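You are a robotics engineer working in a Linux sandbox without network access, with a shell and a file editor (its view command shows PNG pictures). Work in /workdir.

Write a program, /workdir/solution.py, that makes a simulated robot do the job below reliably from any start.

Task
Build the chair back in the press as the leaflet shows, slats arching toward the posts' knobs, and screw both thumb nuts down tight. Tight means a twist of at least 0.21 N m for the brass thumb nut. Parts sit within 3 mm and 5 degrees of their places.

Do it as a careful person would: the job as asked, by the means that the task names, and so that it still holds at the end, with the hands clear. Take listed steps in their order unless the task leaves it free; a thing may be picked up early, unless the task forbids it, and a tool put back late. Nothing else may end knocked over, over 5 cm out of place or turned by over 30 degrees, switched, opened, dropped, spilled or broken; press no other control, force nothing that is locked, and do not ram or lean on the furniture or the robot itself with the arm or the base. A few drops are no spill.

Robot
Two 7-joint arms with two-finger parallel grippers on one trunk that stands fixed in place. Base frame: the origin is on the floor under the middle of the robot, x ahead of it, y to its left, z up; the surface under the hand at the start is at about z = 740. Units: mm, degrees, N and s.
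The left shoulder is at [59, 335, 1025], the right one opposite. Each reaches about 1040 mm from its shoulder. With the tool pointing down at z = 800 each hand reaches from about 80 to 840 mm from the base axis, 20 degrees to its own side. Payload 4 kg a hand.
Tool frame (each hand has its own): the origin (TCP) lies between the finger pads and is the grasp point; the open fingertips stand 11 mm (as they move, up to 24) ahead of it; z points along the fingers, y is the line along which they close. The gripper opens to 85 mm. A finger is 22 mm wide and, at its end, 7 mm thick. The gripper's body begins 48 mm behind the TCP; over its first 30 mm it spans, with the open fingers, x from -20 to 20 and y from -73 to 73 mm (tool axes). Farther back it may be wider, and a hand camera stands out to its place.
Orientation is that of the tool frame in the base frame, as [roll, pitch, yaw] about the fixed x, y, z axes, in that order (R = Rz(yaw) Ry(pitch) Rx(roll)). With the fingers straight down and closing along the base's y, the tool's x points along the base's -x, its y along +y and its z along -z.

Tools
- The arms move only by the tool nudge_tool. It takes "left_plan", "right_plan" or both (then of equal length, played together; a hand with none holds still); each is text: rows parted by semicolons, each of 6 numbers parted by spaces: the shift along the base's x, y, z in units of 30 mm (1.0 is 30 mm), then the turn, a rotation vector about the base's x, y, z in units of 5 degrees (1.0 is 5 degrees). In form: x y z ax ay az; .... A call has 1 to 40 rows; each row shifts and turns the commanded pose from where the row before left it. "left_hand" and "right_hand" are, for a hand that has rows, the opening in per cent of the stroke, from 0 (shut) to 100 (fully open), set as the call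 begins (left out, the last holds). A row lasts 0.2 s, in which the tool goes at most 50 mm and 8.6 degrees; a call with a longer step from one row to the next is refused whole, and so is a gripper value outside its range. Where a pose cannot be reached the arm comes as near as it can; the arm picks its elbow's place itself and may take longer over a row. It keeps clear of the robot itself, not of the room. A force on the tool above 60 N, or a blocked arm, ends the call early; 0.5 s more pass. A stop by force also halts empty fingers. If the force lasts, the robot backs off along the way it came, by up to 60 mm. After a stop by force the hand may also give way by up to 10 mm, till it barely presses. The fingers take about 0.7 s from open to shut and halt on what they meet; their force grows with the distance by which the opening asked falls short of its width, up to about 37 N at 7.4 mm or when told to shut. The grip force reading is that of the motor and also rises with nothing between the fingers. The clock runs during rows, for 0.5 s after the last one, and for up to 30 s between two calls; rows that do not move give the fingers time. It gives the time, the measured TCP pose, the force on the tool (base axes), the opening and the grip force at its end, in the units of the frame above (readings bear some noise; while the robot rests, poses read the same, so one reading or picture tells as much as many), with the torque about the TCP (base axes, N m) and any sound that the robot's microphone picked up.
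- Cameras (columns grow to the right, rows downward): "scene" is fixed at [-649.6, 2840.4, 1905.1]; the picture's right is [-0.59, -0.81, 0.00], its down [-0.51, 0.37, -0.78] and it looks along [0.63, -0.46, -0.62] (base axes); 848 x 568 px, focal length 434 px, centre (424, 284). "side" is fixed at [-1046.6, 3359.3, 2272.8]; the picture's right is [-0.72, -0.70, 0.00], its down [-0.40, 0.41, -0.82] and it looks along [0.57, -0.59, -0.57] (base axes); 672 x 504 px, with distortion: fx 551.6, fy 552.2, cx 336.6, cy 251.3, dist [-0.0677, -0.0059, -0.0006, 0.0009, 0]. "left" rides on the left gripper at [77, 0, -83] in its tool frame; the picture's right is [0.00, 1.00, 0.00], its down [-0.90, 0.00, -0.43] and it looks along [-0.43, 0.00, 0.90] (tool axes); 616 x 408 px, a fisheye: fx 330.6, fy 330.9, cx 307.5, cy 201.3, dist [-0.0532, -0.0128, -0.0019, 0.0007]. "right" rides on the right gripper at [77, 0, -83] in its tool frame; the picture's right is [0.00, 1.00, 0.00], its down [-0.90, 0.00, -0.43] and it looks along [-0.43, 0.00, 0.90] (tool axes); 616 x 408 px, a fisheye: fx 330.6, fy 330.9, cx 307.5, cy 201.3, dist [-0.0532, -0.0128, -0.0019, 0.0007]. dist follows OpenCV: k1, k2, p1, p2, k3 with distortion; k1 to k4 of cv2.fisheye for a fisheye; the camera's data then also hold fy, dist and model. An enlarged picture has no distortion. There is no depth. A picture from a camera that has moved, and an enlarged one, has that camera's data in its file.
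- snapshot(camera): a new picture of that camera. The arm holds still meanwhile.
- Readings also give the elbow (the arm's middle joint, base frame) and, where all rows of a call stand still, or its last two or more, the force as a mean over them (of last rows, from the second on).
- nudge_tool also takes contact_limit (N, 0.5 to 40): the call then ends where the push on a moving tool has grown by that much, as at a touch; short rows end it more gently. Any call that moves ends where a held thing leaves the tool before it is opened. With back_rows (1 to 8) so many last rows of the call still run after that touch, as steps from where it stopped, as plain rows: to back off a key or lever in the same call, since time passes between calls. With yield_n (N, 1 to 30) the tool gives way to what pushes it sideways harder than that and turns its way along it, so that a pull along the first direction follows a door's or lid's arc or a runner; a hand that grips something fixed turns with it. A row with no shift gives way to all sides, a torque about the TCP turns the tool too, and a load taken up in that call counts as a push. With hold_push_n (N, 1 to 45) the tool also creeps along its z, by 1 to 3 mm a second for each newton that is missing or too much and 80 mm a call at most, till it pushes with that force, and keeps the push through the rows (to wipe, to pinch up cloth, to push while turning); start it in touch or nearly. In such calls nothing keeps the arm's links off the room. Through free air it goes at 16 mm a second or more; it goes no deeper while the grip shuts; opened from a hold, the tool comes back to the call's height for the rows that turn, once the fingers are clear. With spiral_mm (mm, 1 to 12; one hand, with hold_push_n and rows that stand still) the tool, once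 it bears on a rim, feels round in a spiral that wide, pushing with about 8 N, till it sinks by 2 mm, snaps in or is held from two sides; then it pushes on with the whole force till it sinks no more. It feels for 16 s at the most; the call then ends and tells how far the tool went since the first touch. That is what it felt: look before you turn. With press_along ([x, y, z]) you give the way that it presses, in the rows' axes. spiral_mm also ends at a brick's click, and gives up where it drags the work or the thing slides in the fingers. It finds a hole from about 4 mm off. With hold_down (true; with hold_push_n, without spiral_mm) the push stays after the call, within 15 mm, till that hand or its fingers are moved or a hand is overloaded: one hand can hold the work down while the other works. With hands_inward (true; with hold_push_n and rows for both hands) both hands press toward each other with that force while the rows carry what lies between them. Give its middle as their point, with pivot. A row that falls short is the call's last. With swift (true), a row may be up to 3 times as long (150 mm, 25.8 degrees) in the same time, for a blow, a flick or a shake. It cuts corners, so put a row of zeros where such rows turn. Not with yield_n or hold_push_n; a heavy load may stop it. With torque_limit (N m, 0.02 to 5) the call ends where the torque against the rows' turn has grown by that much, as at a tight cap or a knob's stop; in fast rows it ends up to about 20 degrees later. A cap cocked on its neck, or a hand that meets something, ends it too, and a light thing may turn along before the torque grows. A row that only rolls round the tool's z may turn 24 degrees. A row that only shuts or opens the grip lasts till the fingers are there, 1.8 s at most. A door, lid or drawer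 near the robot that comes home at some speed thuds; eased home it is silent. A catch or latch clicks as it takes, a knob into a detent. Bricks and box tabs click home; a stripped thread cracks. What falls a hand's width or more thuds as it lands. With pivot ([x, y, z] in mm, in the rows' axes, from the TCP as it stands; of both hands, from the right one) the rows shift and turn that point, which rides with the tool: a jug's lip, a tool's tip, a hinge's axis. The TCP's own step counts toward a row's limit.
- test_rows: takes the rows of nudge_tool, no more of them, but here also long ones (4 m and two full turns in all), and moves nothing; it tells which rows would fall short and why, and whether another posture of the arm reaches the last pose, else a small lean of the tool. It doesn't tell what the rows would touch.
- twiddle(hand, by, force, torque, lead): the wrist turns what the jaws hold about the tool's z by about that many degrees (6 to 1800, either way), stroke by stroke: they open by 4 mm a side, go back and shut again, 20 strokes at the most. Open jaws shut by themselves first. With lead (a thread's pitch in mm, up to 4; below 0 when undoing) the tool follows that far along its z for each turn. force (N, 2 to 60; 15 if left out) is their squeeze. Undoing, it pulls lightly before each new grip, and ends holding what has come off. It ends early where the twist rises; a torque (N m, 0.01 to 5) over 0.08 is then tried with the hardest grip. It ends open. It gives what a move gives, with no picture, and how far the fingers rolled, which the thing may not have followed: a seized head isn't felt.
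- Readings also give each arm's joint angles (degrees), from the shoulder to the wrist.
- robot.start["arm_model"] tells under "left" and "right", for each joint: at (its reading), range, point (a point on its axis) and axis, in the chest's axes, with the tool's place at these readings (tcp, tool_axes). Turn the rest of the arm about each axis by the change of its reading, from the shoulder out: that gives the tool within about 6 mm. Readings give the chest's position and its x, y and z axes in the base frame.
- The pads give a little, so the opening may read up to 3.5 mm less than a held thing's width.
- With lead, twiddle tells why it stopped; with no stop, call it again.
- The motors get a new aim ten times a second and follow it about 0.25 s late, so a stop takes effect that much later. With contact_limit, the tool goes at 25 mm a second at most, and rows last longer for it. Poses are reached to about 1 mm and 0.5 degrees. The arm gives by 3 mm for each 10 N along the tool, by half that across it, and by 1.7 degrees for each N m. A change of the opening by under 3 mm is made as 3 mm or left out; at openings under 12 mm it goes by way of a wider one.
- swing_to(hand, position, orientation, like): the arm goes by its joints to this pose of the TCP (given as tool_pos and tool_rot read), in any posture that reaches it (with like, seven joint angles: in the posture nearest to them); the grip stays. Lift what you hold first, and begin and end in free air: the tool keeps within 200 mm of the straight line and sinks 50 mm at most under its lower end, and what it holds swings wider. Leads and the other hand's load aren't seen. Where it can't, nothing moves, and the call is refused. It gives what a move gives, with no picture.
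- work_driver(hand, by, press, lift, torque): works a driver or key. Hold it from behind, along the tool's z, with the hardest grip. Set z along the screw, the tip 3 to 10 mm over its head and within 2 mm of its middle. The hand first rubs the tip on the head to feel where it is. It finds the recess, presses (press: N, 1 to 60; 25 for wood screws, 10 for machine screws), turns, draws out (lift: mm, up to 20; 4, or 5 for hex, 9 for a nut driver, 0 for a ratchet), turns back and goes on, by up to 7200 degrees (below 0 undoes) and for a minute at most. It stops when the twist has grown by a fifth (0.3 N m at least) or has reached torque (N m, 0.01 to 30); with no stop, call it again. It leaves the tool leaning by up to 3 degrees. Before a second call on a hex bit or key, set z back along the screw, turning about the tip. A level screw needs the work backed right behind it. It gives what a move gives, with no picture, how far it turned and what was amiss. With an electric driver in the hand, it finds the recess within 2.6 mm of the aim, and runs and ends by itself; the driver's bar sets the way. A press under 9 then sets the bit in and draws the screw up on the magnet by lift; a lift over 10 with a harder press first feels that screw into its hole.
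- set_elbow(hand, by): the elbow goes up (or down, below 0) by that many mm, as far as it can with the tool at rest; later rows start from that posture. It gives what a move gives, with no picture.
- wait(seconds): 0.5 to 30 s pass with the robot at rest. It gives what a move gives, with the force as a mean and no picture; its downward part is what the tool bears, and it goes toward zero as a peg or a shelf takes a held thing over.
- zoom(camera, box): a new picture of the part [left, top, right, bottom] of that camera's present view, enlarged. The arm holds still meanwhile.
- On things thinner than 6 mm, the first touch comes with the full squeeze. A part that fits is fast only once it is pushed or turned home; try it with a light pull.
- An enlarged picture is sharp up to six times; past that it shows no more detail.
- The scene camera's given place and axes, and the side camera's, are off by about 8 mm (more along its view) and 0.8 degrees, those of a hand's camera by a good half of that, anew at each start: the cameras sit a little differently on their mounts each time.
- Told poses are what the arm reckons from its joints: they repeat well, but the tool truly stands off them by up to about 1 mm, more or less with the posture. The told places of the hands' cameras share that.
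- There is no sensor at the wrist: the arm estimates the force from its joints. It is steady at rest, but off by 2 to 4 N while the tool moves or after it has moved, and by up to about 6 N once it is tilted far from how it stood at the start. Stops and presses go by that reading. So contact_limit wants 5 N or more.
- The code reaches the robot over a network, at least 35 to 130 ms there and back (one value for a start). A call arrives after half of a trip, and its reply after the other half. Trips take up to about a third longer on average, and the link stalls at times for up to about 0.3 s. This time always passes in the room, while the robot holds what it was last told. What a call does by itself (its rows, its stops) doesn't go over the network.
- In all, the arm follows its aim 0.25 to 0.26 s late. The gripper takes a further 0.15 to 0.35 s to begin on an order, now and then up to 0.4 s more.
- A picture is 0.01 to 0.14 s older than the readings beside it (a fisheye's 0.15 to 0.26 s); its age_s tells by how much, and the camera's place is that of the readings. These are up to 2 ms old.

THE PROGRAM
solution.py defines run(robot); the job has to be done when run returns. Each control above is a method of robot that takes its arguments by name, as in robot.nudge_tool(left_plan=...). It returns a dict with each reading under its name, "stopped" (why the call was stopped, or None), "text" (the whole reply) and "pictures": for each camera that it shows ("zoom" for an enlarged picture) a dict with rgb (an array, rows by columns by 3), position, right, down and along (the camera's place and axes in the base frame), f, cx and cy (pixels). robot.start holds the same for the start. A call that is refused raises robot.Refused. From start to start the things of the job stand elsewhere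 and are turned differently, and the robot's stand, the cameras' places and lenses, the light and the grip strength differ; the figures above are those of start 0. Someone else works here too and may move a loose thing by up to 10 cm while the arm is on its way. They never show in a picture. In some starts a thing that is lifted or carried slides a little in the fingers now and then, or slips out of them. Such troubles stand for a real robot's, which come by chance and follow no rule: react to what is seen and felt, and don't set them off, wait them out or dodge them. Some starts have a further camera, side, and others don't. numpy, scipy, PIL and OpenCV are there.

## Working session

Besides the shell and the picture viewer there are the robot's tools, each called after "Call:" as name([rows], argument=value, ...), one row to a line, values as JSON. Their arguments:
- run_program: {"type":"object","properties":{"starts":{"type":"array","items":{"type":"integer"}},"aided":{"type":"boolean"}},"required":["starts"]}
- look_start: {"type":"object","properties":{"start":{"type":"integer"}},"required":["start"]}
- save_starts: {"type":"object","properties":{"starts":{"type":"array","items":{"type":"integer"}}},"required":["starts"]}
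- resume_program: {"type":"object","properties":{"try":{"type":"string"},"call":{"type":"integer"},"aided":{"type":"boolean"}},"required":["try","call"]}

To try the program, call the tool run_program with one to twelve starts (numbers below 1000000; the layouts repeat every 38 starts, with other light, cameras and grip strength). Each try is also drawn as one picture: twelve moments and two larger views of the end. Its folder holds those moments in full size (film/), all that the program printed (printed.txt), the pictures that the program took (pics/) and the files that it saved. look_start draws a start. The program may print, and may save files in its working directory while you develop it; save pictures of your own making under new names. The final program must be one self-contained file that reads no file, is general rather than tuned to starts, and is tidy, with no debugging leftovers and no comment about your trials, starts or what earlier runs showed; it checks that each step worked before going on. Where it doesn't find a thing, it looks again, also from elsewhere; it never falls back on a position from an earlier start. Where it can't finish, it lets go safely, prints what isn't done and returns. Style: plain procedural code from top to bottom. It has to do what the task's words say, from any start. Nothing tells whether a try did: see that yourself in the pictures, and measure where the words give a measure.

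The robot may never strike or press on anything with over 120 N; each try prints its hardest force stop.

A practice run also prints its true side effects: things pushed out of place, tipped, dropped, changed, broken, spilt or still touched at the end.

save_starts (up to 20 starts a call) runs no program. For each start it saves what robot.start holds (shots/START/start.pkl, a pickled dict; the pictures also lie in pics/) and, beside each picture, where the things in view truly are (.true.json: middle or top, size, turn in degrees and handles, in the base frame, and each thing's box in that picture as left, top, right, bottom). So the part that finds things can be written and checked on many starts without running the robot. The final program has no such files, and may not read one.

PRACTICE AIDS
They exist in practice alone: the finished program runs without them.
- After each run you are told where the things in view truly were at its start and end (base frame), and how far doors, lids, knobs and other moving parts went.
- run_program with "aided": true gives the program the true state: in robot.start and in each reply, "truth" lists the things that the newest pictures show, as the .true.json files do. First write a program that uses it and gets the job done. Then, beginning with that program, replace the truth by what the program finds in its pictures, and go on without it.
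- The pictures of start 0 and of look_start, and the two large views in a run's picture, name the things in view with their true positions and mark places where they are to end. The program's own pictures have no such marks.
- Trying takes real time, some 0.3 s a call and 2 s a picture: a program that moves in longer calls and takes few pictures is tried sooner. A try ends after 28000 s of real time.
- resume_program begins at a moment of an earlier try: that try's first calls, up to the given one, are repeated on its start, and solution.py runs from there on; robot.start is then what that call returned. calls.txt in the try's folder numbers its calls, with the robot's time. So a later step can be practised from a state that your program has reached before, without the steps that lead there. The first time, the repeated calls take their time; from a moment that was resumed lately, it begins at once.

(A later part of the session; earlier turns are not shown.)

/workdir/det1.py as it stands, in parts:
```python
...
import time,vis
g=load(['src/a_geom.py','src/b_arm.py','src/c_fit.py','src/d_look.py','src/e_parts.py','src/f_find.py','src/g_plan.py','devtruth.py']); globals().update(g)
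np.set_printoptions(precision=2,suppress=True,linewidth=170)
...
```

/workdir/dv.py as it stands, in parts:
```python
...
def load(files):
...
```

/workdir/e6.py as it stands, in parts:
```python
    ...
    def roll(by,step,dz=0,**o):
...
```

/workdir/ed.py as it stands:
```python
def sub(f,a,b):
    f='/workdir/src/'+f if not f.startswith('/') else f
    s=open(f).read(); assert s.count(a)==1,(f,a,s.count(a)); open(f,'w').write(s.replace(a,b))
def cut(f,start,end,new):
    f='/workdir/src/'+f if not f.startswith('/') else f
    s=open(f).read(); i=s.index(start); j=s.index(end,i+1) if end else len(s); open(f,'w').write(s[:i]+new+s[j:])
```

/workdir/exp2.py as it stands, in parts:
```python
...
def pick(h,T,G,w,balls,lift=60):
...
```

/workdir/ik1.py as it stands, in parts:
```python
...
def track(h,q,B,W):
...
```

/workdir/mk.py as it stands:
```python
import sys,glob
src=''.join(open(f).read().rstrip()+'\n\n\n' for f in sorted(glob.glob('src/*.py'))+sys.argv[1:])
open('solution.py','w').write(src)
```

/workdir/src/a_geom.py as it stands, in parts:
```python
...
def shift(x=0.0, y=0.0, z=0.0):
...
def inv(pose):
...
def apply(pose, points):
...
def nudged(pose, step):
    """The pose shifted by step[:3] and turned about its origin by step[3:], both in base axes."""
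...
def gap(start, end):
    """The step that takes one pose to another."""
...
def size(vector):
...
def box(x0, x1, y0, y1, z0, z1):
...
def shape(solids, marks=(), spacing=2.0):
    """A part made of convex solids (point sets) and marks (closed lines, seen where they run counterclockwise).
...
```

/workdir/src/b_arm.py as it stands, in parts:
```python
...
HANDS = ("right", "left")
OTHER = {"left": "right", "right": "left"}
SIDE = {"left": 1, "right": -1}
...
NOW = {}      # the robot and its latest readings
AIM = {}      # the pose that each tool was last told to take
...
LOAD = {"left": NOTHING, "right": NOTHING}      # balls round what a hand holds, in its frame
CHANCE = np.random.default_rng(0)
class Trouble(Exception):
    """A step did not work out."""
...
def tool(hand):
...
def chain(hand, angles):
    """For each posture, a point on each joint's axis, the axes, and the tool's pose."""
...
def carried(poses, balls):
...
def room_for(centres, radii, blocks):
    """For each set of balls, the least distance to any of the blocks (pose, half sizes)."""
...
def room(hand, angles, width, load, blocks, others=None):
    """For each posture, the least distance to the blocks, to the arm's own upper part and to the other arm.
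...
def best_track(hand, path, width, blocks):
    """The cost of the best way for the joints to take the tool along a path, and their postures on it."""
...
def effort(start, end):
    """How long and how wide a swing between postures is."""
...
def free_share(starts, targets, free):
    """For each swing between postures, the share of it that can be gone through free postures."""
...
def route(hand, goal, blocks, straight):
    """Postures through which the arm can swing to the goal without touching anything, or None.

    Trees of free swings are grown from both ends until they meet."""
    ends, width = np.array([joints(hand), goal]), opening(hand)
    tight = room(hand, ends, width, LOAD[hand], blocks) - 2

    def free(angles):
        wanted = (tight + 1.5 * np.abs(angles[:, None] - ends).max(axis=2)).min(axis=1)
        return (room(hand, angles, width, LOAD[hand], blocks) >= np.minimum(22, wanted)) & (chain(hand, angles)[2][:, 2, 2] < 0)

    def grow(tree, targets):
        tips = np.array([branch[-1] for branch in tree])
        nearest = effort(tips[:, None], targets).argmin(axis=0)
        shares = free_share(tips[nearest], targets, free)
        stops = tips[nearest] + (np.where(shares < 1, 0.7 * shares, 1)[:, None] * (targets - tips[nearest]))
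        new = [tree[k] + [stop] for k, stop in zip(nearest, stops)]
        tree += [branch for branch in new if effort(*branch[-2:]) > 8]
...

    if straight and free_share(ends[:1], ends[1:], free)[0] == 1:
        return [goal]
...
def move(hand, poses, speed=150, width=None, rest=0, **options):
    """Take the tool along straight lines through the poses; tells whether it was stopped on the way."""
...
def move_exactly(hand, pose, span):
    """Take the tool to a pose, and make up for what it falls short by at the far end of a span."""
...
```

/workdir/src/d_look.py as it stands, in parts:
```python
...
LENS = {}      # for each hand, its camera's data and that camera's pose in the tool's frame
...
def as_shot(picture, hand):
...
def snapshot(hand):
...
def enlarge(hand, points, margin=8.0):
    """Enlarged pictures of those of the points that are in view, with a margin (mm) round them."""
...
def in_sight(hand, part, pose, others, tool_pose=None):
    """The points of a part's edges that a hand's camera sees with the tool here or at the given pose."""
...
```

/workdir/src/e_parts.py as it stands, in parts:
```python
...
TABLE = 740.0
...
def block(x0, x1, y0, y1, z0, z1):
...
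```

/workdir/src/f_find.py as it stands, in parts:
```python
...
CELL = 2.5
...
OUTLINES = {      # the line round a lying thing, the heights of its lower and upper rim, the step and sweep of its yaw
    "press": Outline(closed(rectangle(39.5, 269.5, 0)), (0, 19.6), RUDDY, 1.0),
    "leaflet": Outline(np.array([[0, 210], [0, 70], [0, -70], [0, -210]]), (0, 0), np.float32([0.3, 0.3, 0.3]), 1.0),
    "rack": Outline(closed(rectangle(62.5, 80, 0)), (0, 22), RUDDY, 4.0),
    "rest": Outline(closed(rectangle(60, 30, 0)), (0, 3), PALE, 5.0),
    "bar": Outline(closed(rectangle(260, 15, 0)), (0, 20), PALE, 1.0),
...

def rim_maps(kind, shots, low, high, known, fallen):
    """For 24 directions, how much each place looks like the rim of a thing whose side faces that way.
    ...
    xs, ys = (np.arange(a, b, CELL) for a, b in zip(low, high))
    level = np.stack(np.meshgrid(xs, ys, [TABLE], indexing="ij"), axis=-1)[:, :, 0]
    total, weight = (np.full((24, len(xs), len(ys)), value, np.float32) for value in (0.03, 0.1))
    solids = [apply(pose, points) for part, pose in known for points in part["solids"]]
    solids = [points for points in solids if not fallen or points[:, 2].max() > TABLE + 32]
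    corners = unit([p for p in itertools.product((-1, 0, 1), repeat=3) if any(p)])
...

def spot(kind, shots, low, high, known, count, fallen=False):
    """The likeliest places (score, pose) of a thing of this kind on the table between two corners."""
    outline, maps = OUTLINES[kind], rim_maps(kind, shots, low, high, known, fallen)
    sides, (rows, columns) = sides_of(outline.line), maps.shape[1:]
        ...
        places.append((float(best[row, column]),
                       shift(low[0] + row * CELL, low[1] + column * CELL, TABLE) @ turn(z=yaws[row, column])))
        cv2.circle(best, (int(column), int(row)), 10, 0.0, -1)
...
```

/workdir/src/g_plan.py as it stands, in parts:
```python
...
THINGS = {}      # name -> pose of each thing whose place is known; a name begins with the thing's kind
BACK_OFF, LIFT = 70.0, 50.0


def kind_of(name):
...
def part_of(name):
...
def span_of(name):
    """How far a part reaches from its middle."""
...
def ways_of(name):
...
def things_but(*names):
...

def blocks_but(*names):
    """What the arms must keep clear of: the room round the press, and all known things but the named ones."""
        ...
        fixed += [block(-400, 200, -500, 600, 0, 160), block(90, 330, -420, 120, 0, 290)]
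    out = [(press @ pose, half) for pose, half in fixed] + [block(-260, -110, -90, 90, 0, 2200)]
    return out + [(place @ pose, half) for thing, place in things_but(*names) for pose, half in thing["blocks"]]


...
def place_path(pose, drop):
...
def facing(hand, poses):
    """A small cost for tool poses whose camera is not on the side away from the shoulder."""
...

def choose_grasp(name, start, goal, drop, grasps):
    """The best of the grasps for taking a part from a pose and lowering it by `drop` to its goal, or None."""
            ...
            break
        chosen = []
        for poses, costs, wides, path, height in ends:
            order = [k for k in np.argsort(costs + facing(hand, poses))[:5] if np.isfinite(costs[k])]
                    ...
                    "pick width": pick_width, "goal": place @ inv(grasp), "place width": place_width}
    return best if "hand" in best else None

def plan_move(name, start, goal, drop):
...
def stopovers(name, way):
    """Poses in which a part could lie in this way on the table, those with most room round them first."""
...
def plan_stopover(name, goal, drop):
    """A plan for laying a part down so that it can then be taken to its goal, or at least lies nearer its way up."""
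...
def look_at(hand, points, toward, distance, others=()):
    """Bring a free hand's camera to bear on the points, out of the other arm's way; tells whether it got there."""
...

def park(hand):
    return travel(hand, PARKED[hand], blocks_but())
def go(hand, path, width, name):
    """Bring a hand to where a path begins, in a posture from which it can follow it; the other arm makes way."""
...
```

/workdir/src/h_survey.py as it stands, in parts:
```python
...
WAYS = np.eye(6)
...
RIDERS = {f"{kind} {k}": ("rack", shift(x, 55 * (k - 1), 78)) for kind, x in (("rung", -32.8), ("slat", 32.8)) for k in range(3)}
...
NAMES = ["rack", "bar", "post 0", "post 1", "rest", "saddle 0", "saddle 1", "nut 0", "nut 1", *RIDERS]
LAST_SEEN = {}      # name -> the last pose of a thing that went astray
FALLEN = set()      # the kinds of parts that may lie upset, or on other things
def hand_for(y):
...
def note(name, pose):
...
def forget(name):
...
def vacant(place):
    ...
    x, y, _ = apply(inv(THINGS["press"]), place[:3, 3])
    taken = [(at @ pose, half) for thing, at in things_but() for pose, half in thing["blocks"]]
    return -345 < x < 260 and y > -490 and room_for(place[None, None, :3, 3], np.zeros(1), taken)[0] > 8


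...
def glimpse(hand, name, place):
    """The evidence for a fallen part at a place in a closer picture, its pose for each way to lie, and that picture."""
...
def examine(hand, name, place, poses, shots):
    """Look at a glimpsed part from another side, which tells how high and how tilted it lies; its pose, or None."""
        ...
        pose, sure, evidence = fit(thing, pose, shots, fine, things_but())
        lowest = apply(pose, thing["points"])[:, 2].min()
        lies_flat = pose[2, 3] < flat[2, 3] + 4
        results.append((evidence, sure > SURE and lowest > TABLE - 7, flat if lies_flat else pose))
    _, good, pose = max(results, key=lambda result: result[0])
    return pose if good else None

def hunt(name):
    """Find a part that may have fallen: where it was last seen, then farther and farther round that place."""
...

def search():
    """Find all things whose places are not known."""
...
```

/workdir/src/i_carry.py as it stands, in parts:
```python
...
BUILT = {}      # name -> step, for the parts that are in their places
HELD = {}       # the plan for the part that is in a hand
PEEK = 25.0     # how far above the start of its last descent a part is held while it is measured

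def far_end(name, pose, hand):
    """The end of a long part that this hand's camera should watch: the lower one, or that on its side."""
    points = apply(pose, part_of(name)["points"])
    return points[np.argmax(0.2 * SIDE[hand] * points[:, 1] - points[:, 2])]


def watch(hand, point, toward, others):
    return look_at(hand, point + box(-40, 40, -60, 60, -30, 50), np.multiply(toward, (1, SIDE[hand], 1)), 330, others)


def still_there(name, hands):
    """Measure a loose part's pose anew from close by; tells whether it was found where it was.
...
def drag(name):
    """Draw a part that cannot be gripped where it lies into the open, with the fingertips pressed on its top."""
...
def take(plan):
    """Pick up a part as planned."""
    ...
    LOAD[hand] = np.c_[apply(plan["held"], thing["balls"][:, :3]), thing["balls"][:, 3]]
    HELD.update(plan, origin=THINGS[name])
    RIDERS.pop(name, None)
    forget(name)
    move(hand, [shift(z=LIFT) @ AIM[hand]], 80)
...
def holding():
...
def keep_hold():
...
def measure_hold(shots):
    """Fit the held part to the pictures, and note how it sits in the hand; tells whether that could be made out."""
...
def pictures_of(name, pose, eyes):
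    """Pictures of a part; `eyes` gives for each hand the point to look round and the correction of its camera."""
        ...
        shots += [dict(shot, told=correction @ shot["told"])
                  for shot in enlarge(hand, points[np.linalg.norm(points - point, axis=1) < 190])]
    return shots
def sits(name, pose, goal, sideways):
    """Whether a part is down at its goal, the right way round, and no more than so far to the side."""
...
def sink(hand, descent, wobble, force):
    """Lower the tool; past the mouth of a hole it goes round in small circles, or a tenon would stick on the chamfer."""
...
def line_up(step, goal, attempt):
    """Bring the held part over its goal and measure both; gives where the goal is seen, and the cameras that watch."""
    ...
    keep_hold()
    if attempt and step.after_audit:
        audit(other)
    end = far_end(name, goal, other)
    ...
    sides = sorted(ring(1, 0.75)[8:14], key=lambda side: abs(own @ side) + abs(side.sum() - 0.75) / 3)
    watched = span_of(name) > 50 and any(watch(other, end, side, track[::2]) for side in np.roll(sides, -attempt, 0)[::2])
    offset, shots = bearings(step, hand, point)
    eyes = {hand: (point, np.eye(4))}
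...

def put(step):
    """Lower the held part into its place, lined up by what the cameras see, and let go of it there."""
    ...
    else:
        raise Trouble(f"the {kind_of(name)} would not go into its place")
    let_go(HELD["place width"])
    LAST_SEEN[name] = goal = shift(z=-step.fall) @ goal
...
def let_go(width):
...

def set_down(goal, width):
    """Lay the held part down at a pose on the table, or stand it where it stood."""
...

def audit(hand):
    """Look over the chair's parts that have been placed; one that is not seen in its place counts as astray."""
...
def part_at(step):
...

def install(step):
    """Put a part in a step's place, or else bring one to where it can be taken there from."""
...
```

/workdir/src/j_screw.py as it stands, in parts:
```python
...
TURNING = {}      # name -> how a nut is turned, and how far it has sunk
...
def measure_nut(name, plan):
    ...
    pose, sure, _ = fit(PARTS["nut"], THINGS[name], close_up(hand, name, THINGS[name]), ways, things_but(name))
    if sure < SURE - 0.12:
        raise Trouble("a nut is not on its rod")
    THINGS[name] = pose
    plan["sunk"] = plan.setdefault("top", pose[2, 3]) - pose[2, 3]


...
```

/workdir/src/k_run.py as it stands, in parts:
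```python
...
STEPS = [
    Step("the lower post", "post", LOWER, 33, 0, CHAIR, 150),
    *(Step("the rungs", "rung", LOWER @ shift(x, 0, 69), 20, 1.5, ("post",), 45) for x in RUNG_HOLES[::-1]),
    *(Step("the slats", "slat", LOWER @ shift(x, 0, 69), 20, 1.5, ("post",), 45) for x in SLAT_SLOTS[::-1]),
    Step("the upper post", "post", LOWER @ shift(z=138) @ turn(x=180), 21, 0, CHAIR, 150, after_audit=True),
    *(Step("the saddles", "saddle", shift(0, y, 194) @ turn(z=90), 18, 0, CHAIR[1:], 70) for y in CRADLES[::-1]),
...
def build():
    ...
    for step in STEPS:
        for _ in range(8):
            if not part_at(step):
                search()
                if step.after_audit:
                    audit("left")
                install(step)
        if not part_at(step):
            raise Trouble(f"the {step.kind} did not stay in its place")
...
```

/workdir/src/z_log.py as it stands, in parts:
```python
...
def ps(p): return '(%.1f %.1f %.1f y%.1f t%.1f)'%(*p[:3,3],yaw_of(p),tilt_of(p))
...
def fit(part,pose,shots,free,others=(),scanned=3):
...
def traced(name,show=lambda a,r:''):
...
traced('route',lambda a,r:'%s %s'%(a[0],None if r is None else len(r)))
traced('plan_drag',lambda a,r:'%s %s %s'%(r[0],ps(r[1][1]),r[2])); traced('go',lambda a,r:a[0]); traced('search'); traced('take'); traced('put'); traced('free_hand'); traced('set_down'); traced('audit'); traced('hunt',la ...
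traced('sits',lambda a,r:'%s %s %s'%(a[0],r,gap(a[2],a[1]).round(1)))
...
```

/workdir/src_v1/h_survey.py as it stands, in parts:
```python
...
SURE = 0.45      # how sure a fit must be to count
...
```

```bash
cd /workdir; sed -n 690,726p runs/036_start65/log.txt | cut -c1-260; grep -o "heard[^|]*" runs/03[0-6]*/log.txt | cut -d: -f2- | sort | uniq -c; python3 - <<'EOF'
import pickle,glob
st=pickle.load(open(sorted(glob.glob('/workdir/runs/036_start71/state*.pkl'))[-1],'rb'))
print(list(st['NOW'].keys()))
for f in sorted(glob.glob('/workdir/runs/036_start71/state*.pkl')):
    st=pickle.load(open(f,'rb')); print(f[-12:], st['NOW'].get('heard'), end='; ')
EOF
```

```text
  fit179 still_there bar r sure 0.78 ev 91 moved [-0.7 -0.2  0.   0.   0.   0.1] -> (611.4 -24.7 750.0 y89.1 t0.0) true bar d[ 0.4 -0.7  0. ] y-91.0 t0 [0.1s]
  fit180 still_there bar ll sure 0.50 ev 87 moved [ 1.6 -0.   0.   0.   0.   0.5] -> (613.1 -24.7 750.0 y89.7 t0.0) true bar d[ 2.1 -0.7  0. ] y-91.0 t0 [0.1s]
   #415 546s nudge l [613.3, 22.8, 794.4] [179.7, -50.0, -90.2] F [0.1, -1.7, -0.3] T [0.25, 0.26, -0.25] w 46.0 J [-14, 68, -41, 80, -20, 36, 103]  
   #416 549s nudge l [613.0, -11.8, 765.7] [179.6, -50.0, -90.2] F [-0.5, -2.4, 0.7] T [0.42, 0.18, -0.18] w 46.0 J [-10, 71, -41, 78, -20, 33, 103] {'contact_limit': 10} 
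   #417 551s nudge l [613.7, -12.0, 766.1] [179.7, -50.0, -90.3] F [-0.4, -1.7, 0.2] T [0.29, 0.12, -0.24] w 29.9 J [-10, 71, -41, 78, -20, 33, 103] {'left_hand': 0.0} 
   #418 552s nudge l [612.8, -11.7, 815.7] [179.6, -49.9, -90.3] F [-0.4, -1.4, -2.7] T [0.1, 0.24, -0.29] w 29.9 J [-10, 66, -41, 79, -20, 36, 99]  
 take  [24.8s]
 route right 1 [0.0s]
   #419 556s swing r [322.1, -328.8, 1270.7] [179.9, -30.1, 0.2] F [-0.4, -2.3, 0.3] T [0.25, 0.01, 0.19] w 85.3 J [1, -25, 0, 90, 0, 84, 0]  
   #420 557s nudge r [321.9, -328.6, 1271.1] [179.9, -30.1, 0.1] F [-0.8, -2.4, 0.2] T [0.3, -0.05, 0.23] w 85.3 J [1, -25, 0, 90, 0, 85, 0]  
 route left 2 [0.6s]
   #421 559s swing l [427.4, -89.1, 928.3] [170.4, -47.4, -112.7] F [-1.5, -0.7, -3.2] T [0.04, 0.22, -0.08] w 29.9 J [1, 54, -46, 79, -13, 59, 91]  
   #422 561s swing l [673.0, -28.3, 1045.2] [-179.6, -50.1, -90.7] F [-0.6, -0.8, -2.2] T [0.2, 0.22, -0.3] w 29.9 J [-4, 54, -43, 50, -14, 65, 76]  
   #423 562s nudge l [672.8, -28.4, 1044.3] [-179.7, -50.1, -90.7] F [-0.5, -0.8, -2.3] T [0.2, 0.22, -0.31] w 29.9 J [-4, 54, -43, 50, -14, 65, 76]  
 go left [11.0s]
 route right 1 [0.0s]
   #424 566s swing r [506.7, -311.9, 1070.6] [-147.3, 1.8, -80.6] F [-1.6, -1.4, 0.1] T [0.15, -0.27, 0.26] w 85.3 J [12, -1, 15, 113, -13, 37, -69]  
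   #425 567s nudge r [506.7, -312.0, 1070.9] [-147.3, 1.8, -80.6] F [-1.6, -1.4, 0.2] T [0.14, -0.27, 0.25] w 85.3 J [12, -1, 15, 113, -13, 37, -69]  
 look_at right True cost 0.2 [7.0s]
  fit181 bearings  ll sure 0.68 ev 17 moved [ 1.8  0.7 -0.1  0.   0.   0.1] -> (706.3 -40.2 945.9 y0.1 t0.0)  [0.2s]
  fit182 bearings  r sure 0.60 ev 82 moved [-1.4  0.4  0.3  0.   0.   0. ] -> (715.3 -300.6 946.3 y0.0 t0.0)  [0.1s]
  fit183 measure_hold bar llr sure 0.46 ev 38 moved [-0.2 -1.7 -1.4 -0.5  0.1  0.2] -> (672.5 -42.8 1027.4 y-90.3 t0.6) true bar d[ 0.5 -1.8 -0.6] y-90.0 t0 [0.1s]
  fit184 measure_hold bar llr sure 0.49 ev 65 moved [ 0.6 -0.8 -3.2 -0.7 -0.1  0.4] -> (673.3 -41.9 1025.5 y-90.1 t0.8) true bar d[ 1.3 -0.9 -2.5] y-90.0 t0 [0.2s]
   #429 568s nudge l [705.5, -27.5, 1022.2] [179.9, -49.2, -90.5] F [0.7, -1.0, -2.1] T [0.13, 0.34, -0.32] w 29.9 J [0, 60, -41, 40, -12, 70, 76]  
   #430 570s nudge l [706.2, -26.9, 1023.8] [179.9, -49.2, -90.5] F [0.6, -0.8, -2.2] T [0.1, 0.26, -0.43] w 29.9 J [0, 60, -40, 39, -12, 70, 75]  
   #431 570s nudge l [706.0, -27.2, 1022.9] [179.7, -49.4, -90.7] F [-0.1, -1.3, -1.9] T [0.24, 0.2, -0.27] w 29.9 J [0, 60, -41, 39, -12, 71, 76]  
   #432 579s nudge l [705.7, -27.6, 997.6] [179.8, -49.4, -90.6] F [0.9, -3.7, 0.2] T [0.32, 0.08, -0.15] w 29.9 J [-1, 61, -41, 42, -12, 67, 78] {'contact_limit': 9} 
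   #433 580s nudge l [704.7, -28.5, 988.5] [179.6, -49.8, -90.3] F [-1.6, -2.8, -1.0] T [0.22, 0.25, -0.07] w 29.9 J [-1, 62, -41, 44, -13, 66, 78] {'contact_limit': 9} STOP stopped in row 5 (left hand): the force on the tool changed by as much as was asked; t
  fit185 measure_hold bar llr sure 0.25 ev 15 moved [ 0.3 -2.9  2.3  0.1 -0.1 -0.1] -> (705.4 -44.8 971.8 y-90.3 t0.4) true bar d[ 1.4 -3.8 -0.2] y-90.0 t6 [0.1s]
  fit186 measure_hold bar llr sure 0.21 ev 63 moved [ 0.5  9.4  2.3  5.8 -0.2  0.3] -> (705.5 -32.5 971.9 y-89.9 t5.3) true bar d[ 1.5  8.5 -0.1] y-90.0 t6 [0.1s]
 sits bar False [-1.3 -1.7 13.6 -0.5  0.2  0.1] [0.0s]
   #437 582s nudge l [704.2, -29.9, 999.3] [178.0, -49.0, -89.1] F [0.4, -7.3, -16.3] T [0.26, -0.15, -0.14] w 29.9 J [0, 62, -40, 41, -12, 69, 76]  
   #438 584s nudge l [676.8, -24.6, 1066.5] [-177.7, -49.9, -92.7] F [0.4, -1.9, -2.9] T [-0.08, 0.25, -0.23] w 0.0 J [-3, 54, -42, 47, -14, 67, 75]  STOP stopped in row 4 (left hand): the held thing left the tool; the commanded pose is now the measured one
  !! put raised Trouble('the bar slipped out of the fingers')
  !! build raised Trouble('the bar slipped out of the fingers')
   #439 586s nudge l [676.9, -24.4, 1064.6] [-178.1, -49.9, -92.3] F [-0.7, -1.1, -0.8] T [0.12, 0.02, -0.13] w 46.3 J [-3, 54, -42, 47, -14, 68, 75] {'left_hand': 54.12} 
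   #440 587s nudge l [676.2, 29.4, 1109.7] [-178.0, -49.9, -92.3] F [-0.1, -1.4, -0.6] T [0.1, 0.17, -0.32] w 46.3 J [-7, 51, -43, 44, -14, 76, 75]  
      1 heard: thud
      2 heard: thud 
['stopped', 'text', 'clock', 'left_tool_pos', 'left_tool_rot', 'left_force', 'left_ft_torque', 'left_gripper_width', 'left_grasp_force', 'left_joint angles', 'left_elbow', 'right_tool_pos', 'right_tool_rot', 'right_force', 'right_ft_torque', 'right_gripper_width', 'right_grasp_force', 'right_joint angles', 'right_elbow', 'chest position', 'chest axes', 'arm_model', '2.42 times; it has an f, cx and cy of its own', '2.49 times; it has an f, cx and cy of its own', '2.63 times; it has an f, cx and cy of its own', '2.82 times; it has an f, cx and cy of its own', 'left_mean force', 'right_mean force', "right joints allow a turn about the tool's z of", 'taken', '1.28 times; it has an f, cx and cy of its own', '1.34 times; it has an f, cx and cy of its own', "left joints allow a turn about the tool's z of", '1.72 times; it has an f, cx and cy of its own', '1.60 times; it has an f, cx and cy of its own', '3.05 times; it has an f, cx and cy of its own', '1.62 times; it has an f, cx and cy of its own', '1.83 times; it has an f, cx and cy of its own', '1.93 times; it has an f, cx and cy of its own', '3.37 times; it has an f, cx and cy of its own', '2.94 times; it has an f, cx and cy of its own', '1.43 times; it has an f, cx and cy of its own', '2.44 times; it has an f, cx and cy of its own', '2.71 times; it has an f, cx and cy of its own', '4.03 times; it has an f, cx and cy of its own', '2.56 times; it has an f, cx and cy of its own', '3.46 times; it has an f, cx and cy of its own', '3.91 times; it has an f, cx and cy of its own', '4.80 times; it has an f, cx and cy of its own', '5.58 times; it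 has an f, cx and cy of its own', '2.40 times; it has an f, cx and cy of its own', '2.15 times; it has an f, cx and cy of its own', '1.86 times; it has an f, cx and cy of its own', '1.87 times; it has an f, cx and cy of its own', '0.82 times; it has an f, cx and cy of its own', 'stopped in row 9 (right hand)', '1.94 times; it has an f, cx and cy of its own', '1.95 times; it has an f, cx and cy of its own', '0.92 times; it has an f, cx and cy of its own', '1.91 times; it has an f, cx and cy of its own', '2.14 times; it has an f, cx and cy of its own']
state119.pkl None; state156.pkl None; state163.pkl None; state190.pkl None; /state20.pkl None; state221.pkl None; state253.pkl None; state284.pkl None; state328.pkl None; state351.pkl None; state361.pkl None; state386.pkl None; state415.pkl None; state487.pkl thud; state646.pkl thud; state692.pkl thud; /state89.pkl None; 
```

```bash
cd /workdir; cat > /tmp/p2.py <<'EOF'
from ed import *
# route: a long load swings wider
sub('b_arm.py','''    tight = room(hand, ends, width, LOAD[hand], blocks) - 2

    def free(angles):
        wanted = (tight + 1.5 * np.abs(angles[:, None] - ends).max(axis=2)).min(axis=1)
        return (room(hand, angles, width, LOAD[hand], blocks) >= np.minimum(22, wanted)) & (chain(hand, angles)[2][:, 2, 2] < 0)
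''','''    swept = LOAD[hand][:, 3] + 0.12 * np.linalg.norm(LOAD[hand][:, :3], axis=1)      # a long load swings wide

    def spare(angles):
        poses = chain(hand, angles)[2]
        return np.c_[room(hand, angles, width, LOAD[hand], blocks), room_for(carried(poses, LOAD[hand]), swept, blocks),
                     -100 * poses[:, 2, 2] + 22]

    def free(angles):
        wanted = (tight + 1.5 * np.abs(angles[:, None] - ends).max(axis=2)[..., None]).min(axis=1)
        return (spare(angles) >= np.minimum(22, wanted)).all(axis=1)
''')
sub('b_arm.py','''    if straight and free_share(ends[:1], ends[1:], free)[0] == 1:''','''    tight = spare(ends) - 2
    if straight and free_share(ends[:1], ends[1:], free)[0] == 1:''')
# choose_grasp: pick and place chosen together
cut('g_plan.py','''        chosen = []
        for poses, costs, wides, path, height in ends:''','''    return best if "hand" in best else None''','''        for pick, place in itertools.product(*(reachable(hand, *end, blocks) for end in ends)):
            total = cost + pick.cost + place.cost + effort(pick.track[-1], place.track[0]) * span_of(name) / 30000
            if total < best["cost"]:
                best = {"cost": total, "name": name, "hand": hand, "width": width, "held": inv(grasp),
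                        "pick": pick.pose, "pick width": pick.width,
                        "goal": place.pose @ inv(grasp), "place width": place.width}
''')
sub('g_plan.py','''def choose_grasp(''','''def reachable(hand, poses, costs, widths, path, height, blocks):
    """Those of the likeliest tool poses at a part that the arm can come to and leave again."""
    order = [k for k in np.argsort(costs + facing(hand, poses))[:5] if np.isfinite(costs[k])]
    tried = [(k, *best_track(hand, path(poses[k], height), widths[k], blocks)) for k in order]
    return [Reach(costs[k] + cost, poses[k], widths[k], track) for k, cost, track in tried if track is not None]


def choose_grasp(''')
sub('g_plan.py','''BACK_OFF, LIFT = 70.0, 50.0
''','''BACK_OFF, LIFT = 70.0, 50.0
Reach = namedtuple("Reach", "cost pose width track")
''')
sub('g_plan.py','''def blocks_but(*names):''','''def solid_blocks(*names):
    """The blocks that cover all known things but the named ones."""
    return [(place @ pose, half) for thing, place in things_but(*names) for pose, half in thing["blocks"]]


def blocks_but(*names):''')
sub('g_plan.py','''    out = [(press @ pose, half) for pose, half in fixed] + [block(-260, -110, -90, 90, 0, 2200)]
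    return out + [(place @ pose, half) for thing, place in things_but(*names) for pose, half in thing["blocks"]]
''','''    return [(press @ pose, half) for pose, half in fixed] + [block(-260, -110, -90, 90, 0, 2200)] + solid_blocks(*names)
''')
sub('g_plan.py','''def park(hand):''','''def far_end(name, pose, hand):
    """The end of a long part that this hand's camera should watch: the lower one, or that on its side."""
    points = apply(pose, part_of(name)["points"])
    return points[np.argmax(0.2 * SIDE[hand] * points[:, 1] - points[:, 2])]


def watch(hand, point, toward, others=()):
    return look_at(hand, point + box(-40, 40, -60, 60, -30, 50), np.multiply(toward, (1, SIDE[hand], 1)), 330, others)


def park(hand):''')
cut('i_carry.py','def far_end(','def still_there(','')
# spot at other heights
sub('f_find.py','def rim_maps(kind, shots, low, high, known, fallen):','def rim_maps(kind, shots, low, high, known, fallen, ground):')
sub('f_find.py','np.meshgrid(xs, ys, [TABLE], indexing="ij")','np.meshgrid(xs, ys, [ground], indexing="ij")')
sub('f_find.py','points[:, 2].max() > TABLE + 32]','points[:, 2].max() > ground + 32]')
sub('f_find.py','''def spot(kind, shots, low, high, known, count, fallen=False):
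    """The likeliest places (score, pose) of a thing of this kind on the table between two corners."""
    outline, maps = OUTLINES[kind], rim_maps(kind, shots, low, high, known, fallen)''','''def spot(kind, shots, low, high, known, count, fallen=False, ground=TABLE):
    """The likeliest places (score, pose) between two corners of a thing of this kind that lies at some height."""
    outline, maps = OUTLINES[kind], rim_maps(kind, shots, low, high, known, fallen, ground)''')
sub('f_find.py','low[1] + column * CELL, TABLE)','low[1] + column * CELL, ground)')
# hunting
sub('h_survey.py','''    taken = [(at @ pose, half) for thing, at in things_but() for pose, half in thing["blocks"]]
    return -345 < x < 260 and y > -490 and room_for(place[None, None, :3, 3], np.zeros(1), taken)[0] > 8
''','''    return -345 < x < 260 and y > -490 and room_for(place[None, None, :3, 3], np.zeros(1), solid_blocks())[0] > 8
''')
sub('h_survey.py','''        lowest = apply(pose, thing["points"])[:, 2].min()
        lies_flat = pose[2, 3] < flat[2, 3] + 4
        results.append((evidence, sure > SURE and lowest > TABLE - 7, flat if lies_flat else pose))
''','''        points = apply(pose, thing["points"])
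        possible = points[:, 2].min() > TABLE - 7 and room_for(points[None], np.zeros(len(points)), solid_blocks()) > -5
        lies_flat = place[2, 3] == TABLE and pose[2, 3] < flat[2, 3] + 4
        results.append((evidence, sure > SURE and possible, flat if lies_flat else pose))
''')
cut('h_survey.py','def hunt(name):','def search():','''def look_round(name, pose):
    """Look with both hands for a part that may sit askew at about a pose; gives its pose, or None."""
    thing, shots = part_of(name), []
    for hand in sorted(HANDS, key=lambda hand: -SIDE[hand] * pose[1, 3]):
        if watch(hand, far_end(name, pose, hand), (-0.8, 0.7, 1)):
            shots += enlarge(hand, in_sight(hand, thing, pose, things_but(name)), 20)
    spokes = thing["points"] @ pose[:3, :3].T
    steps = np.array([260 / np.linalg.norm(np.cross(spokes, axis), axis=1).max() for axis in np.eye(3)])
    tilts = np.array(sorted(itertools.product(range(-6, 7), range(-6, 7), [0]), key=size)) * steps
    ways = WAYS * np.r_[5, 5, 14, steps / 2][:, None]
    fits = [fit(thing, nudged(pose, np.r_[0, 0, 0, tilt]), shots, ways, things_but(name))
            for tilt in tilts[np.linalg.norm(tilts, axis=1) < 26][:35]]
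    pose, sure, _ = max(fits, key=lambda result: result[2])
    return pose if sure > SURE else None


def look_about(hand, name, middle):
    """Look for a fallen part round a point, on the table or at that point's height; gives its pose, or None."""
    places = spot(kind_of(name), [snapshot(hand)], middle[:2] - (200, 280), middle[:2] + (200, 280), things_but(), 4,
                  fallen=True, ground=middle[2])
    glimpses = [(place, *glimpse(hand, name, place)) for score, place in places if score > 0.4]
    for place, evidence, poses, shots in sorted(glimpses, key=lambda result: -result[1]):
        pose = examine(hand, name, place, poses, shots) if evidence > 10 else None
        if pose is not None:
            return pose
    return None


def hunt(name):
    """Find a part that may have fallen: in a place that it was near, then farther and farther round that."""
    press, last = THINGS["press"], LAST_SEEN.get(name, THINGS["press"])
    places = [press @ step.place for step in STEPS if step.kind == kind_of(name) and not part_at(step)]
    places = [place for place in places if size(gap(place, last)[:2]) < 45] + [last] * (name in LAST_SEEN)
    pose = look_round(name, places[0]) if places else None
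    below = np.r_[last[:2, 3], TABLE]
    middles = [(x, y, 0) for x in (-260, -100, 60) for y in range(-380, 521, 225)]
    top = max((apply(THINGS[each], part_of(each)["points"])[:, 2].max() for each in BUILT), default=TABLE)
    middles += [(0, y, top - TABLE - 12) for y in (-130, 130) if top > TABLE]
    middles = sorted(apply(press, middles), key=lambda middle: size((middle - below)[:2]))
    for count, middle in enumerate([below] * 2 + middles * 2):
        hand = hand_for(middle[1] + CHANCE.normal(0, 100))
        toward = (-0.2, 0, 1) + CHANCE.normal(0, 0.3 * (count > 0), 3) * (1, 1, 0)
        if pose is None and park(OTHER[hand]) and look_at(hand, middle + box(-90, 90, -130, 130, 0, 0), toward, 400):
            pose = look_about(hand, name, middle)
    if pose is None:
        raise Trouble(f"did not find a {kind_of(name)}")
    note(name, pose)


''')
# carrying
sub('i_carry.py','''    HELD.update(plan, origin=THINGS[name])
    RIDERS.pop(name, None)
''','''    HELD.update(plan, origin=THINGS[name], seat=RIDERS.pop(name, None))
    TURNING.pop(name, None)
''')
sub('i_carry.py','''points[np.linalg.norm(points - point, axis=1) < 190])]''','''points[np.linalg.norm(points - point, axis=1) < 190], 14)]''')
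sub('i_carry.py','''    if attempt and step.after_audit:
        audit(other)''','''    if step.after_audit and (attempt or NOW.pop("heard", None)):
        audit(other)''')
sub('i_carry.py','''    watched = span_of(name) > 50 and any(watch(other, end, side, track[::2]) for side in np.roll(sides, -attempt, 0)[::2])
''','''    watched = (span_of(name) > 25 or attempt) and any(watch(other, end, side, track[::2])
                                                      for side in np.roll(sides, -attempt, 0)[::2])
''')
cut('i_carry.py','def put(step):','''    else:
        raise Trouble(f"the {kind_of(name)} would not go''','''def goes_in(step, goal, eyes, attempt):
    """Lower the held part from above its goal; tells whether it came down there.

    The bar is also looked at as soon as it is on the rods: caught at one end, it would tip and wedge."""
    hand, name, height, wobble = HELD["hand"], HELD["name"], step.descent, step.wobble
    for stop in (32, 0) if step.kind == "bar" else (0,):
        sink(hand, height - stop, wobble, 9 + 2 * attempt)
        if not holding():
            break
        seen = measure_hold(pictures_of(name, tool(hand) @ HELD["held"], eyes)) or not stop or attempt > 1
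        if not (seen and sits(name, tool(hand) @ HELD["held"], shift(z=stop) @ goal, 6)):
            return False
        height, wobble = stop, 0
    return True


def put(step):
    """Lower the held part into its place, lined up by what the cameras see, and let go of it there."""
    hand, name, goal = HELD["hand"], HELD["name"], HELD["goal"]
    for attempt in range(5):
        measured, offset, eyes = line_up(step, goal, attempt)
        if measured or attempt > 1:
            hover = shift(z=step.descent) @ offset @ goal @ inv(HELD["held"])
            move_exactly(hand, hover, span_of(name))
            if goes_in(step, offset @ goal, eyes, attempt):
                break
            move(hand, [shift(z=hover[2, 3] + PEEK - AIM[hand][2, 3]) @ AIM[hand]], 50, rest=1)
''')
cut('i_carry.py','def set_down(goal, width):','def audit(hand):','''def way_down(goal):
    """The tool's path for laying the held part down at a pose; its last few millimetres are left to the touch."""
    return place_path(shift(z=8) @ goal @ inv(HELD["held"]), LIFT - 8)


def set_down(goal, width):
    """Lay the held part down at a pose on the table, or stand it where it stood."""
    hand, name = HELD["hand"], HELD["name"]
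    go(hand, way_down(goal), width, name)
    keep_hold()
    move_exactly(hand, shift(z=20) @ goal @ inv(HELD["held"]), span_of(name))
    sink(hand, 22, 1.5 * (goal[2, 3] > TABLE + 50), 6)
    THINGS[name] = goal
    let_go(width)


def put_back():
    """Put the held part back where it was, or else anywhere on the table."""
    hand, name, width, origin, seat = (HELD[key] for key in ("hand", "name", "pick width", "origin", "seat"))
    keep_hold()
    move(hand, [shift(z=LIFT) @ AIM[hand]], 80)
    goals = [origin] * (not on_press(name, origin)) + [goal for way in ways_of(name) for goal in stopovers(name, way)]
    for goal in goals:
        if best_track(hand, way_down(goal), width, blocks_but())[1] is not None:
            set_down(goal, width)
            if seat and goal is origin:
                RIDERS[name] = seat
            return
    raise Trouble(f"found no place to lay a {kind_of(name)} down")


def free_hand():
    """After a mishap, put the held part down, or note where it fell."""
    hand, name = HELD["hand"], HELD["name"]
    try:
        put_back()
    except Trouble:
        if holding():
            move(hand, [shift(z=TABLE - AIM[hand][2, 3]) @ AIM[hand]], 25, contact_limit=6)
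        pose = tool(hand) @ HELD["held"]
        if size(gap(pose, HELD["origin"])[:3]) > LIFT + 5:
            LAST_SEEN[name] = pose
        FALLEN.add(kind_of(name))
        let_go(HELD["pick width"])


''')
sub('i_carry.py','def way_down(goal):','''def on_press(name, pose):
    """Whether a part at this pose is in the way of what is built on the press."""
    x, y, z = apply(inv(THINGS["press"]) @ pose, part_of(name)["points"]).T
    return ((np.abs(x) < 32) & (np.abs(y) < 270) & (z > 45)).any()


def way_down(goal):''')
cut('i_carry.py','def install(step):',None,'''def loose(kind=None):
    return [name for name in NAMES if name not in BUILT and kind in (None, kind_of(name))]


def take_stock(step):
    """Count as built what sits in a place as high as the step's; what was built higher up has to come off again."""
    for each in STEPS:
        place, rise = THINGS["press"] @ each.place, (each.place - step.place)[2, 3]
        if rise > 1 and part_at(each):
            if TURNING.get(part_at(each), {}).get("sunk", 0) > 0.5:
                raise Trouble(f"a {step.kind} is out of its place under the nuts")
            del BUILT[part_at(each)]
        for name in loose(each.kind):
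            if abs(rise) < 1 and not part_at(each) and sits(name, THINGS[name], place, 5):
                THINGS[name] = min(place @ part_of(name)["alike"], key=lambda pose: size(gap(pose, THINGS[name])[3:]))
                BUILT[name] = each


def install(step):
    """Put a part in a step's place, or else move one that is in the way, or that cannot be taken there as it lies."""
    astray = sorted((name for name in loose() if on_press(name, THINGS[name])), key=lambda name: THINGS[name][2, 3])
    names = astray[-1:] or loose(step.kind)
    own = next(each for each in [step] + STEPS if each.kind == kind_of(names[0]) and not part_at(each))
    goal, drop = shift(z=own.fall) @ THINGS["press"] @ own.place, own.descent + PEEK
    if own is step:
        plans = [choose_grasp(name, THINGS[name], goal, drop, part_of(name)["grasps"]) for name in names]
        plans = [plan for plan in plans if plan] or [plan_move(name, THINGS[name], goal, drop) for name in names]
        if any(plans):
            take(min(filter(None, plans), key=lambda plan: plan["cost"]))
            return put(step)
    name = names[CHANCE.integers(len(names))]
    plan = plan_stopover(name, goal, drop)
    if plan:
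        take(plan)
        set_down(plan["goal"], plan["place width"])
    elif THINGS[name][2, 3] < TABLE + 16:
        drag(name)
    else:
        raise Trouble(f"found no way to take a {own.kind} to its place")
''')
sub('k_run.py','''        for _ in range(8):
            if not part_at(step):
                search()
                if step.after_audit:
                    audit("left")
                install(step)
''','''        for _ in range(12):
            if not part_at(step):
                search()
                if step.after_audit:
                    audit("left")
                take_stock(step)
            if not part_at(step):
                install(step)
''')
sub('j_screw.py','''    if sure < SURE - 0.12:
        raise Trouble("a nut is not on its rod")''','''    if sure < SURE - 0.12:
        if plan["sunk"] < 0.5:
            FALLEN.add(BUILT.pop(name).kind)
            forget(name)
        raise Trouble("a nut is not seen on its rod")''')
sub('z_log.py',"traced('examine',","traced('look_round',lambda a,r:'none' if r is None else ps(r)); traced('put_back'); traced('goes_in',lambda a,r:str(r)); traced('examine',")
EOF
python3 /tmp/p2.py && python3 mk.py && python3 -c "import solution" && cat dry.py | head -80
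```

```text
import sys,os
os.environ['OMP_NUM_THREADS']='1'; os.environ['OPENBLAS_NUM_THREADS']='1'
from dv import *
import time, numpy as np, traceback
from vis import truth
PRESSES=pickle.load(open('presses.pkl','rb'))
LEAF=pickle.load(open('leaf.pkl','rb')) if os.path.exists('leaf.pkl') else None
def setup(i,verbose=False,seed=0):
    g=env(); G=type('G',(),{'__getattr__':lambda s,k:g[k]})()
    np.set_printoptions(precision=1,suppress=True,linewidth=200)
    start=pickle.load(open(f'shots/{i}/start.pkl','rb'))
    g['CHANCE']=np.random.default_rng(seed)
    stats=dict(clock=0,calls=0,swings=0,notes=[],short=0,plans=[])
    def say(*a):
        if verbose: print(*a,flush=True)
    class Robot:
        class Refused(Exception): pass
        def __init__(s):
            s.start=start; s.J={h:np.array(start[h+'_joint angles']) for h in ('left','right')}; s.W={'left':85.,'right':85.}; s.want=0; s.cmd={}
        def reply(s):
            out={'stopped':None,'clock':stats['clock']}; stats['calls']+=1
            for h in s.J:
                p=G.chain(h,s.J[h])[2][0]
                out[h+'_tool_pos']=p[:3,3].tolist(); out[h+'_tool_rot']=G.Rotation.from_matrix(p[:3,:3]).as_euler('xyz',degrees=True).tolist()
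                out[h+'_joint angles']=s.J[h].tolist(); out[h+'_gripper_width']=s.W[h]; out[h+'_ft_torque']=[0,0,0]; out[h+'_force']=[0,0,0]
            return out
        def swing_to(s,hand,position,orientation,like):
            stats['clock']+=1+np.abs(np.array(like)-s.J[hand]).max()/45; stats['swings']+=1
            s.J[hand]=np.array(like); return s.reply()
        def nudge_tool(s,**a):
            for h in s.J:
                if h+'_hand' in a: s.W[h]=max(a[h+'_hand']*.85, s.want-1 if a[h+'_hand']==0 else 0)
                if h+'_plan' in a:
                    p=G.chain(h,s.J[h])[2][0]
                    for row in a[h+'_plan'].split(';'):
                        r=np.array(row.split(),float)*(30,30,30,5,5,5); p=G.nudged(p,r); stats['clock']+=.2
                        if r.any():
                            j,ok=G.settle(h,s.J[h][None],p,4); s.J[h]=j[0]
                            if not ok[0] or G.slack(h,j[0])<-6: stats['short']+=1; say('   short',h,j[0],ok)
                    stats['clock']+=.6
            return s.reply()
    R=Robot(); G.NOW.update(start,robot=R); G.NOW.update(R.reply())
    T=G.load_truth(truth(i))
    TR={n:T[{'bar':'bar 0','post 0':'post lower','post 1':'post upper'}.get(n,n)] for n in G.NAMES if n not in G.RIDERS}
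    def find_press():
        for h in G.HANDS:
            shot=G.as_shot(start['pictures'][h],h)
            pose=G.shift(*start[h+'_tool_pos']); pose[:3,:3]=G.Rotation.from_euler('xyz',start[h+'_tool_rot'],degrees=True).as_matrix()
            G.AIM[h]=G.tool(h); G.LENS[h]=dict(shot,mount=G.inv(pose)@shot['told'])
        G.THINGS['press']=PRESSES[i]
        for n,p in TR.items(): G.note(n,p)
        G.THINGS['leaflet']=LEAF[i]
        for h in G.HANDS: G.park(h)
    def search():
        for n in G.missing():
            stats['notes'].append('search '+n); G.note(n,G.LAST_SEEN[n])
    LAST={}
    _call=G.call
    def call(c,**a):
        LAST.update({n:p for n,p in G.THINGS.items()}); return _call(c,**a)
    g.update(call=call,find_press=find_press,search=search,enlarge=lambda *a,**k:[],fit=lambda part,pose,*a,**k:(pose,.8,100))
    def measure_nut(name,plan):
        plan['sunk']=G.NUT_START-G.THINGS[name][2,3]+740
    g['measure_nut']=measure_nut; g['slips']=lambda hand,poses:G.move(hand,poses) or True
    def traced(name,show=lambda a,r:''):
        fn=g[name]
        def wrap(*a,**k):
            t=time.time()
            try: r=fn(*a,**k)
            except G.Trouble as e:
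                say('  !!',name,e); 
                if name in('take','put','screw','plan_strokes'): stats['notes'].append('%s:%s'%(name,e.args[-1]))
                raise
            stats[name]=stats.get(name,0)+time.time()-t
            say(' ',name,show(a,r),'[%.1fs]'%(time.time()-t)); return r
        g[name]=wrap
    ps=lambda p:'(%.0f %.0f %.0f y%.0f t%.0f)'%(*p[:3,3],G.yaw_of(p),G.tilt_of(p))
    def showplan(a,r):
        return a[0]+(' none' if r is None else ' %s cost %.1f w%g/%g/%g pick %s place %s'%(r['hand'],r['cost'],r['width'],r['pick width'],r['place width'],ps(r['pick']@G.turn(x=180)),ps(r['goal']@G.inv(r['held'])@G.turn(x=180))))
    _grip=G.grip
```

```bash
cd /workdir; python3 mk.py && python3 -c "import solution; print('ok')"; grep -c "def look_round\|def goes_in\|def take_stock\|def put_back\|def first_shot" solution.py; sed -n 80,140p dry.py; cat dryall.sh
```

```text
ok
5
    _grip=G.grip
    def grip(hand,width):
        if width==0:
            f=sys._getframe(1); pl=f.f_locals.get('plan',{}); R.want=pl.get('width',31)
            if 'name' in pl: stats['plans'].append(pl)
        return _grip(hand,width)
    g['grip']=grip
    def showlook(a,r):
        if not r: stats['notes'].append('nolook')
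        return '%s %s'%(a[0],r)
    _pd=G.plan_drag
    def plan_drag(name):
        r=_pd(name); stats['notes'].append('drag '+name); stats['step']=r[2]; return r
    g['plan_drag']=plan_drag
    _drag=G.drag
    def drag(name):
        _drag(name); G.LAST_SEEN[name]=G.shift(*stats['step'])@G.LAST_SEEN[name]
    g['drag']=drag
    _sd=G.set_down
    def set_down(*a):
        stats['notes'].append('set_down '+G.HELD['name']); _sd(*a)
    g['set_down']=set_down
    traced('choose_grasp',showplan); traced('look_at',showlook); traced('route',lambda a,r:'%s %s'%(a[0],r and len(r)))
    for n in('go','take','put','free_hand','screw','plan_stopover'): traced(n)
    traced('plan_strokes',lambda a,r:stats['plans'].append(r) or str(r))
    return g,G,R,stats,TR
if __name__=='__main__':
    verbose='-v' in sys.argv
    for i in [int(a) for a in sys.argv[1:] if a!='-v']:
        t=time.time(); g,G,R,stats,TR=setup(i,verbose)
        out=[]; g['print']=lambda *a:out.append(' '.join(map(str,a)))
        R.start=R.reply()
        try: G.run(R)
        except Exception: out.append(traceback.format_exc())
        print(i,'px%.0f py%.0f'%tuple(PRESSES[i][:2,3]),'OK' if out and 'are tight' in out[-1] else out,'cpu %.0f clock %.0f sw %d short %d'%(time.time()-t,stats['clock'],stats['swings'],stats['short']),
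            ' '.join((p['name'][:2]+p['hand'][0]+'%.0f'%p['cost']) if 'name' in p else p['hand'][0]+'/'.join(map(str,p['stroke'])) for p in stats['plans']),dict.fromkeys(stats['notes']).keys() and {n:stats['notes'].count(n) for n in stats['notes']} or '',flush=True)
#!/bin/bash
python3 dry.py $(seq 0 2 37) > /tmp/d0.txt 2>&1 &
python3 dry.py $(seq 1 2 37) > /tmp/d1.txt 2>&1 &
wait
cat /tmp/d0.txt /tmp/d1.txt | sort -n
```

```bash
cd /workdir; python3 - <<'EOF'
from ed import *
cut('/workdir/dry.py',"            shot=G.as_shot(start['pictures'][h],h)","        G.THINGS['press']","""            pic=start['pictures'][h]; told=G.shift(*pic['position']); told[:3,:3]=G.Rotation.from_matrix(np.c_[pic['right'],pic['down'],pic['along']]).as_matrix()
            pose=G.shift(*start[h+'_tool_pos']); pose[:3,:3]=G.Rotation.from_euler('xyz',start[h+'_tool_rot'],degrees=True).as_matrix()
            G.AIM[h]=G.tool(h); G.LENS[h]=dict(pic,hand=h,size=pic['rgb'].shape[1::-1],mount=G.inv(pose)@told)
""")
EOF
cat dv.py; (timeout 400 python3 dry.py 0 33 & timeout 400 python3 dry.py 27 22; wait)
```

```text
import pickle,glob,sys,os
def load(files):
    g={}
    exec('\n'.join(open(f).read() for f in files),g)
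    return g
def draw(g,shot,things,sc=1,others=(),gam=.8):
    import numpy as np,cv2
    im=(255*(shot['rgb'][...,::-1]/255.)**gam).astype(np.uint8)
    im=cv2.resize(im,None,fx=sc,fy=sc,interpolation=cv2.INTER_CUBIC)
    for k,(part,pose) in enumerate(things):
        idx=g['visible_edges'](part,pose,shot,[t for j,t in enumerate(things) if j!=k]+list(others))[0]
        uv=(g['project'](shot,g['apply'](pose,part['points'][idx]))+.5)*sc-.5
        for u in uv: cv2.circle(im,(int(u[0]*16),int(u[1]*16)),int(12*max(1,sc*.6)),(255,0,0) if k%2==0 else (0,200,0),-1,cv2.LINE_AA,4)
    return im
def sheet(ims,cols,name='v/a.png',sc=1):
    import numpy as np,cv2
    h=max(i.shape[0] for i in ims); w=max(i.shape[1] for i in ims)
    ims=[np.pad(i,((0,h-i.shape[0]),(0,w-i.shape[1]),(0,0))) for i in ims]
    while len(ims)%cols: ims.append(ims[0]*0)
    m=np.vstack([np.hstack(ims[i:i+cols]) for i in range(0,len(ims),cols)])
    if sc!=1: m=cv2.resize(m,None,fx=sc,fy=sc,interpolation=cv2.INTER_AREA)
    cv2.imwrite(name,m)
def env():
    return load(sorted(f for f in glob.glob('src/*.py') if 'z_log' not in f)+['devtruth.py'])
def retone(s):
    import numpy as np,cv2
    return dict(s,tone=np.log(cv2.GaussianBlur(s["rgb"].astype(np.float32), (0, 0), 0.6) + 25.0))
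27 px701 py-41 OK cpu 41 clock 875 sw 95 short 0 por4 rul1 rul1 rul1 slr5 sll4 sll3 por4 sal3 sar2 bal5 war5 war1 nur3 l30/30/90 nur2 r15/60/120 
0 px604 py11 OK cpu 46 clock 811 sw 94 short 0 pol2 rul1 rul1 rul1 sll4 sll2 sll1 pol2 sar3 sar3 bal3 wal4 war1 nul3 l0/60/180 nur2 r0/90/180 
22 px602 py11 OK cpu 50 clock 807 sw 90 short 0 por2 rul1 rul1 rul1 sll3 sll2 sll2 pol2 sal2 sar3 bar4 wal2 war1 nul2 l0/60/180 nur2 r0/90/180 
33 px700 py-95 OK cpu 46 clock 894 sw 102 short 0 por3 rul2 rul1 rul1 slr4 slr4 slr3 por3 sar4 sar2 bar5 war4 war1 nul3 l30/30/90 nur7 r15/30/90 
```

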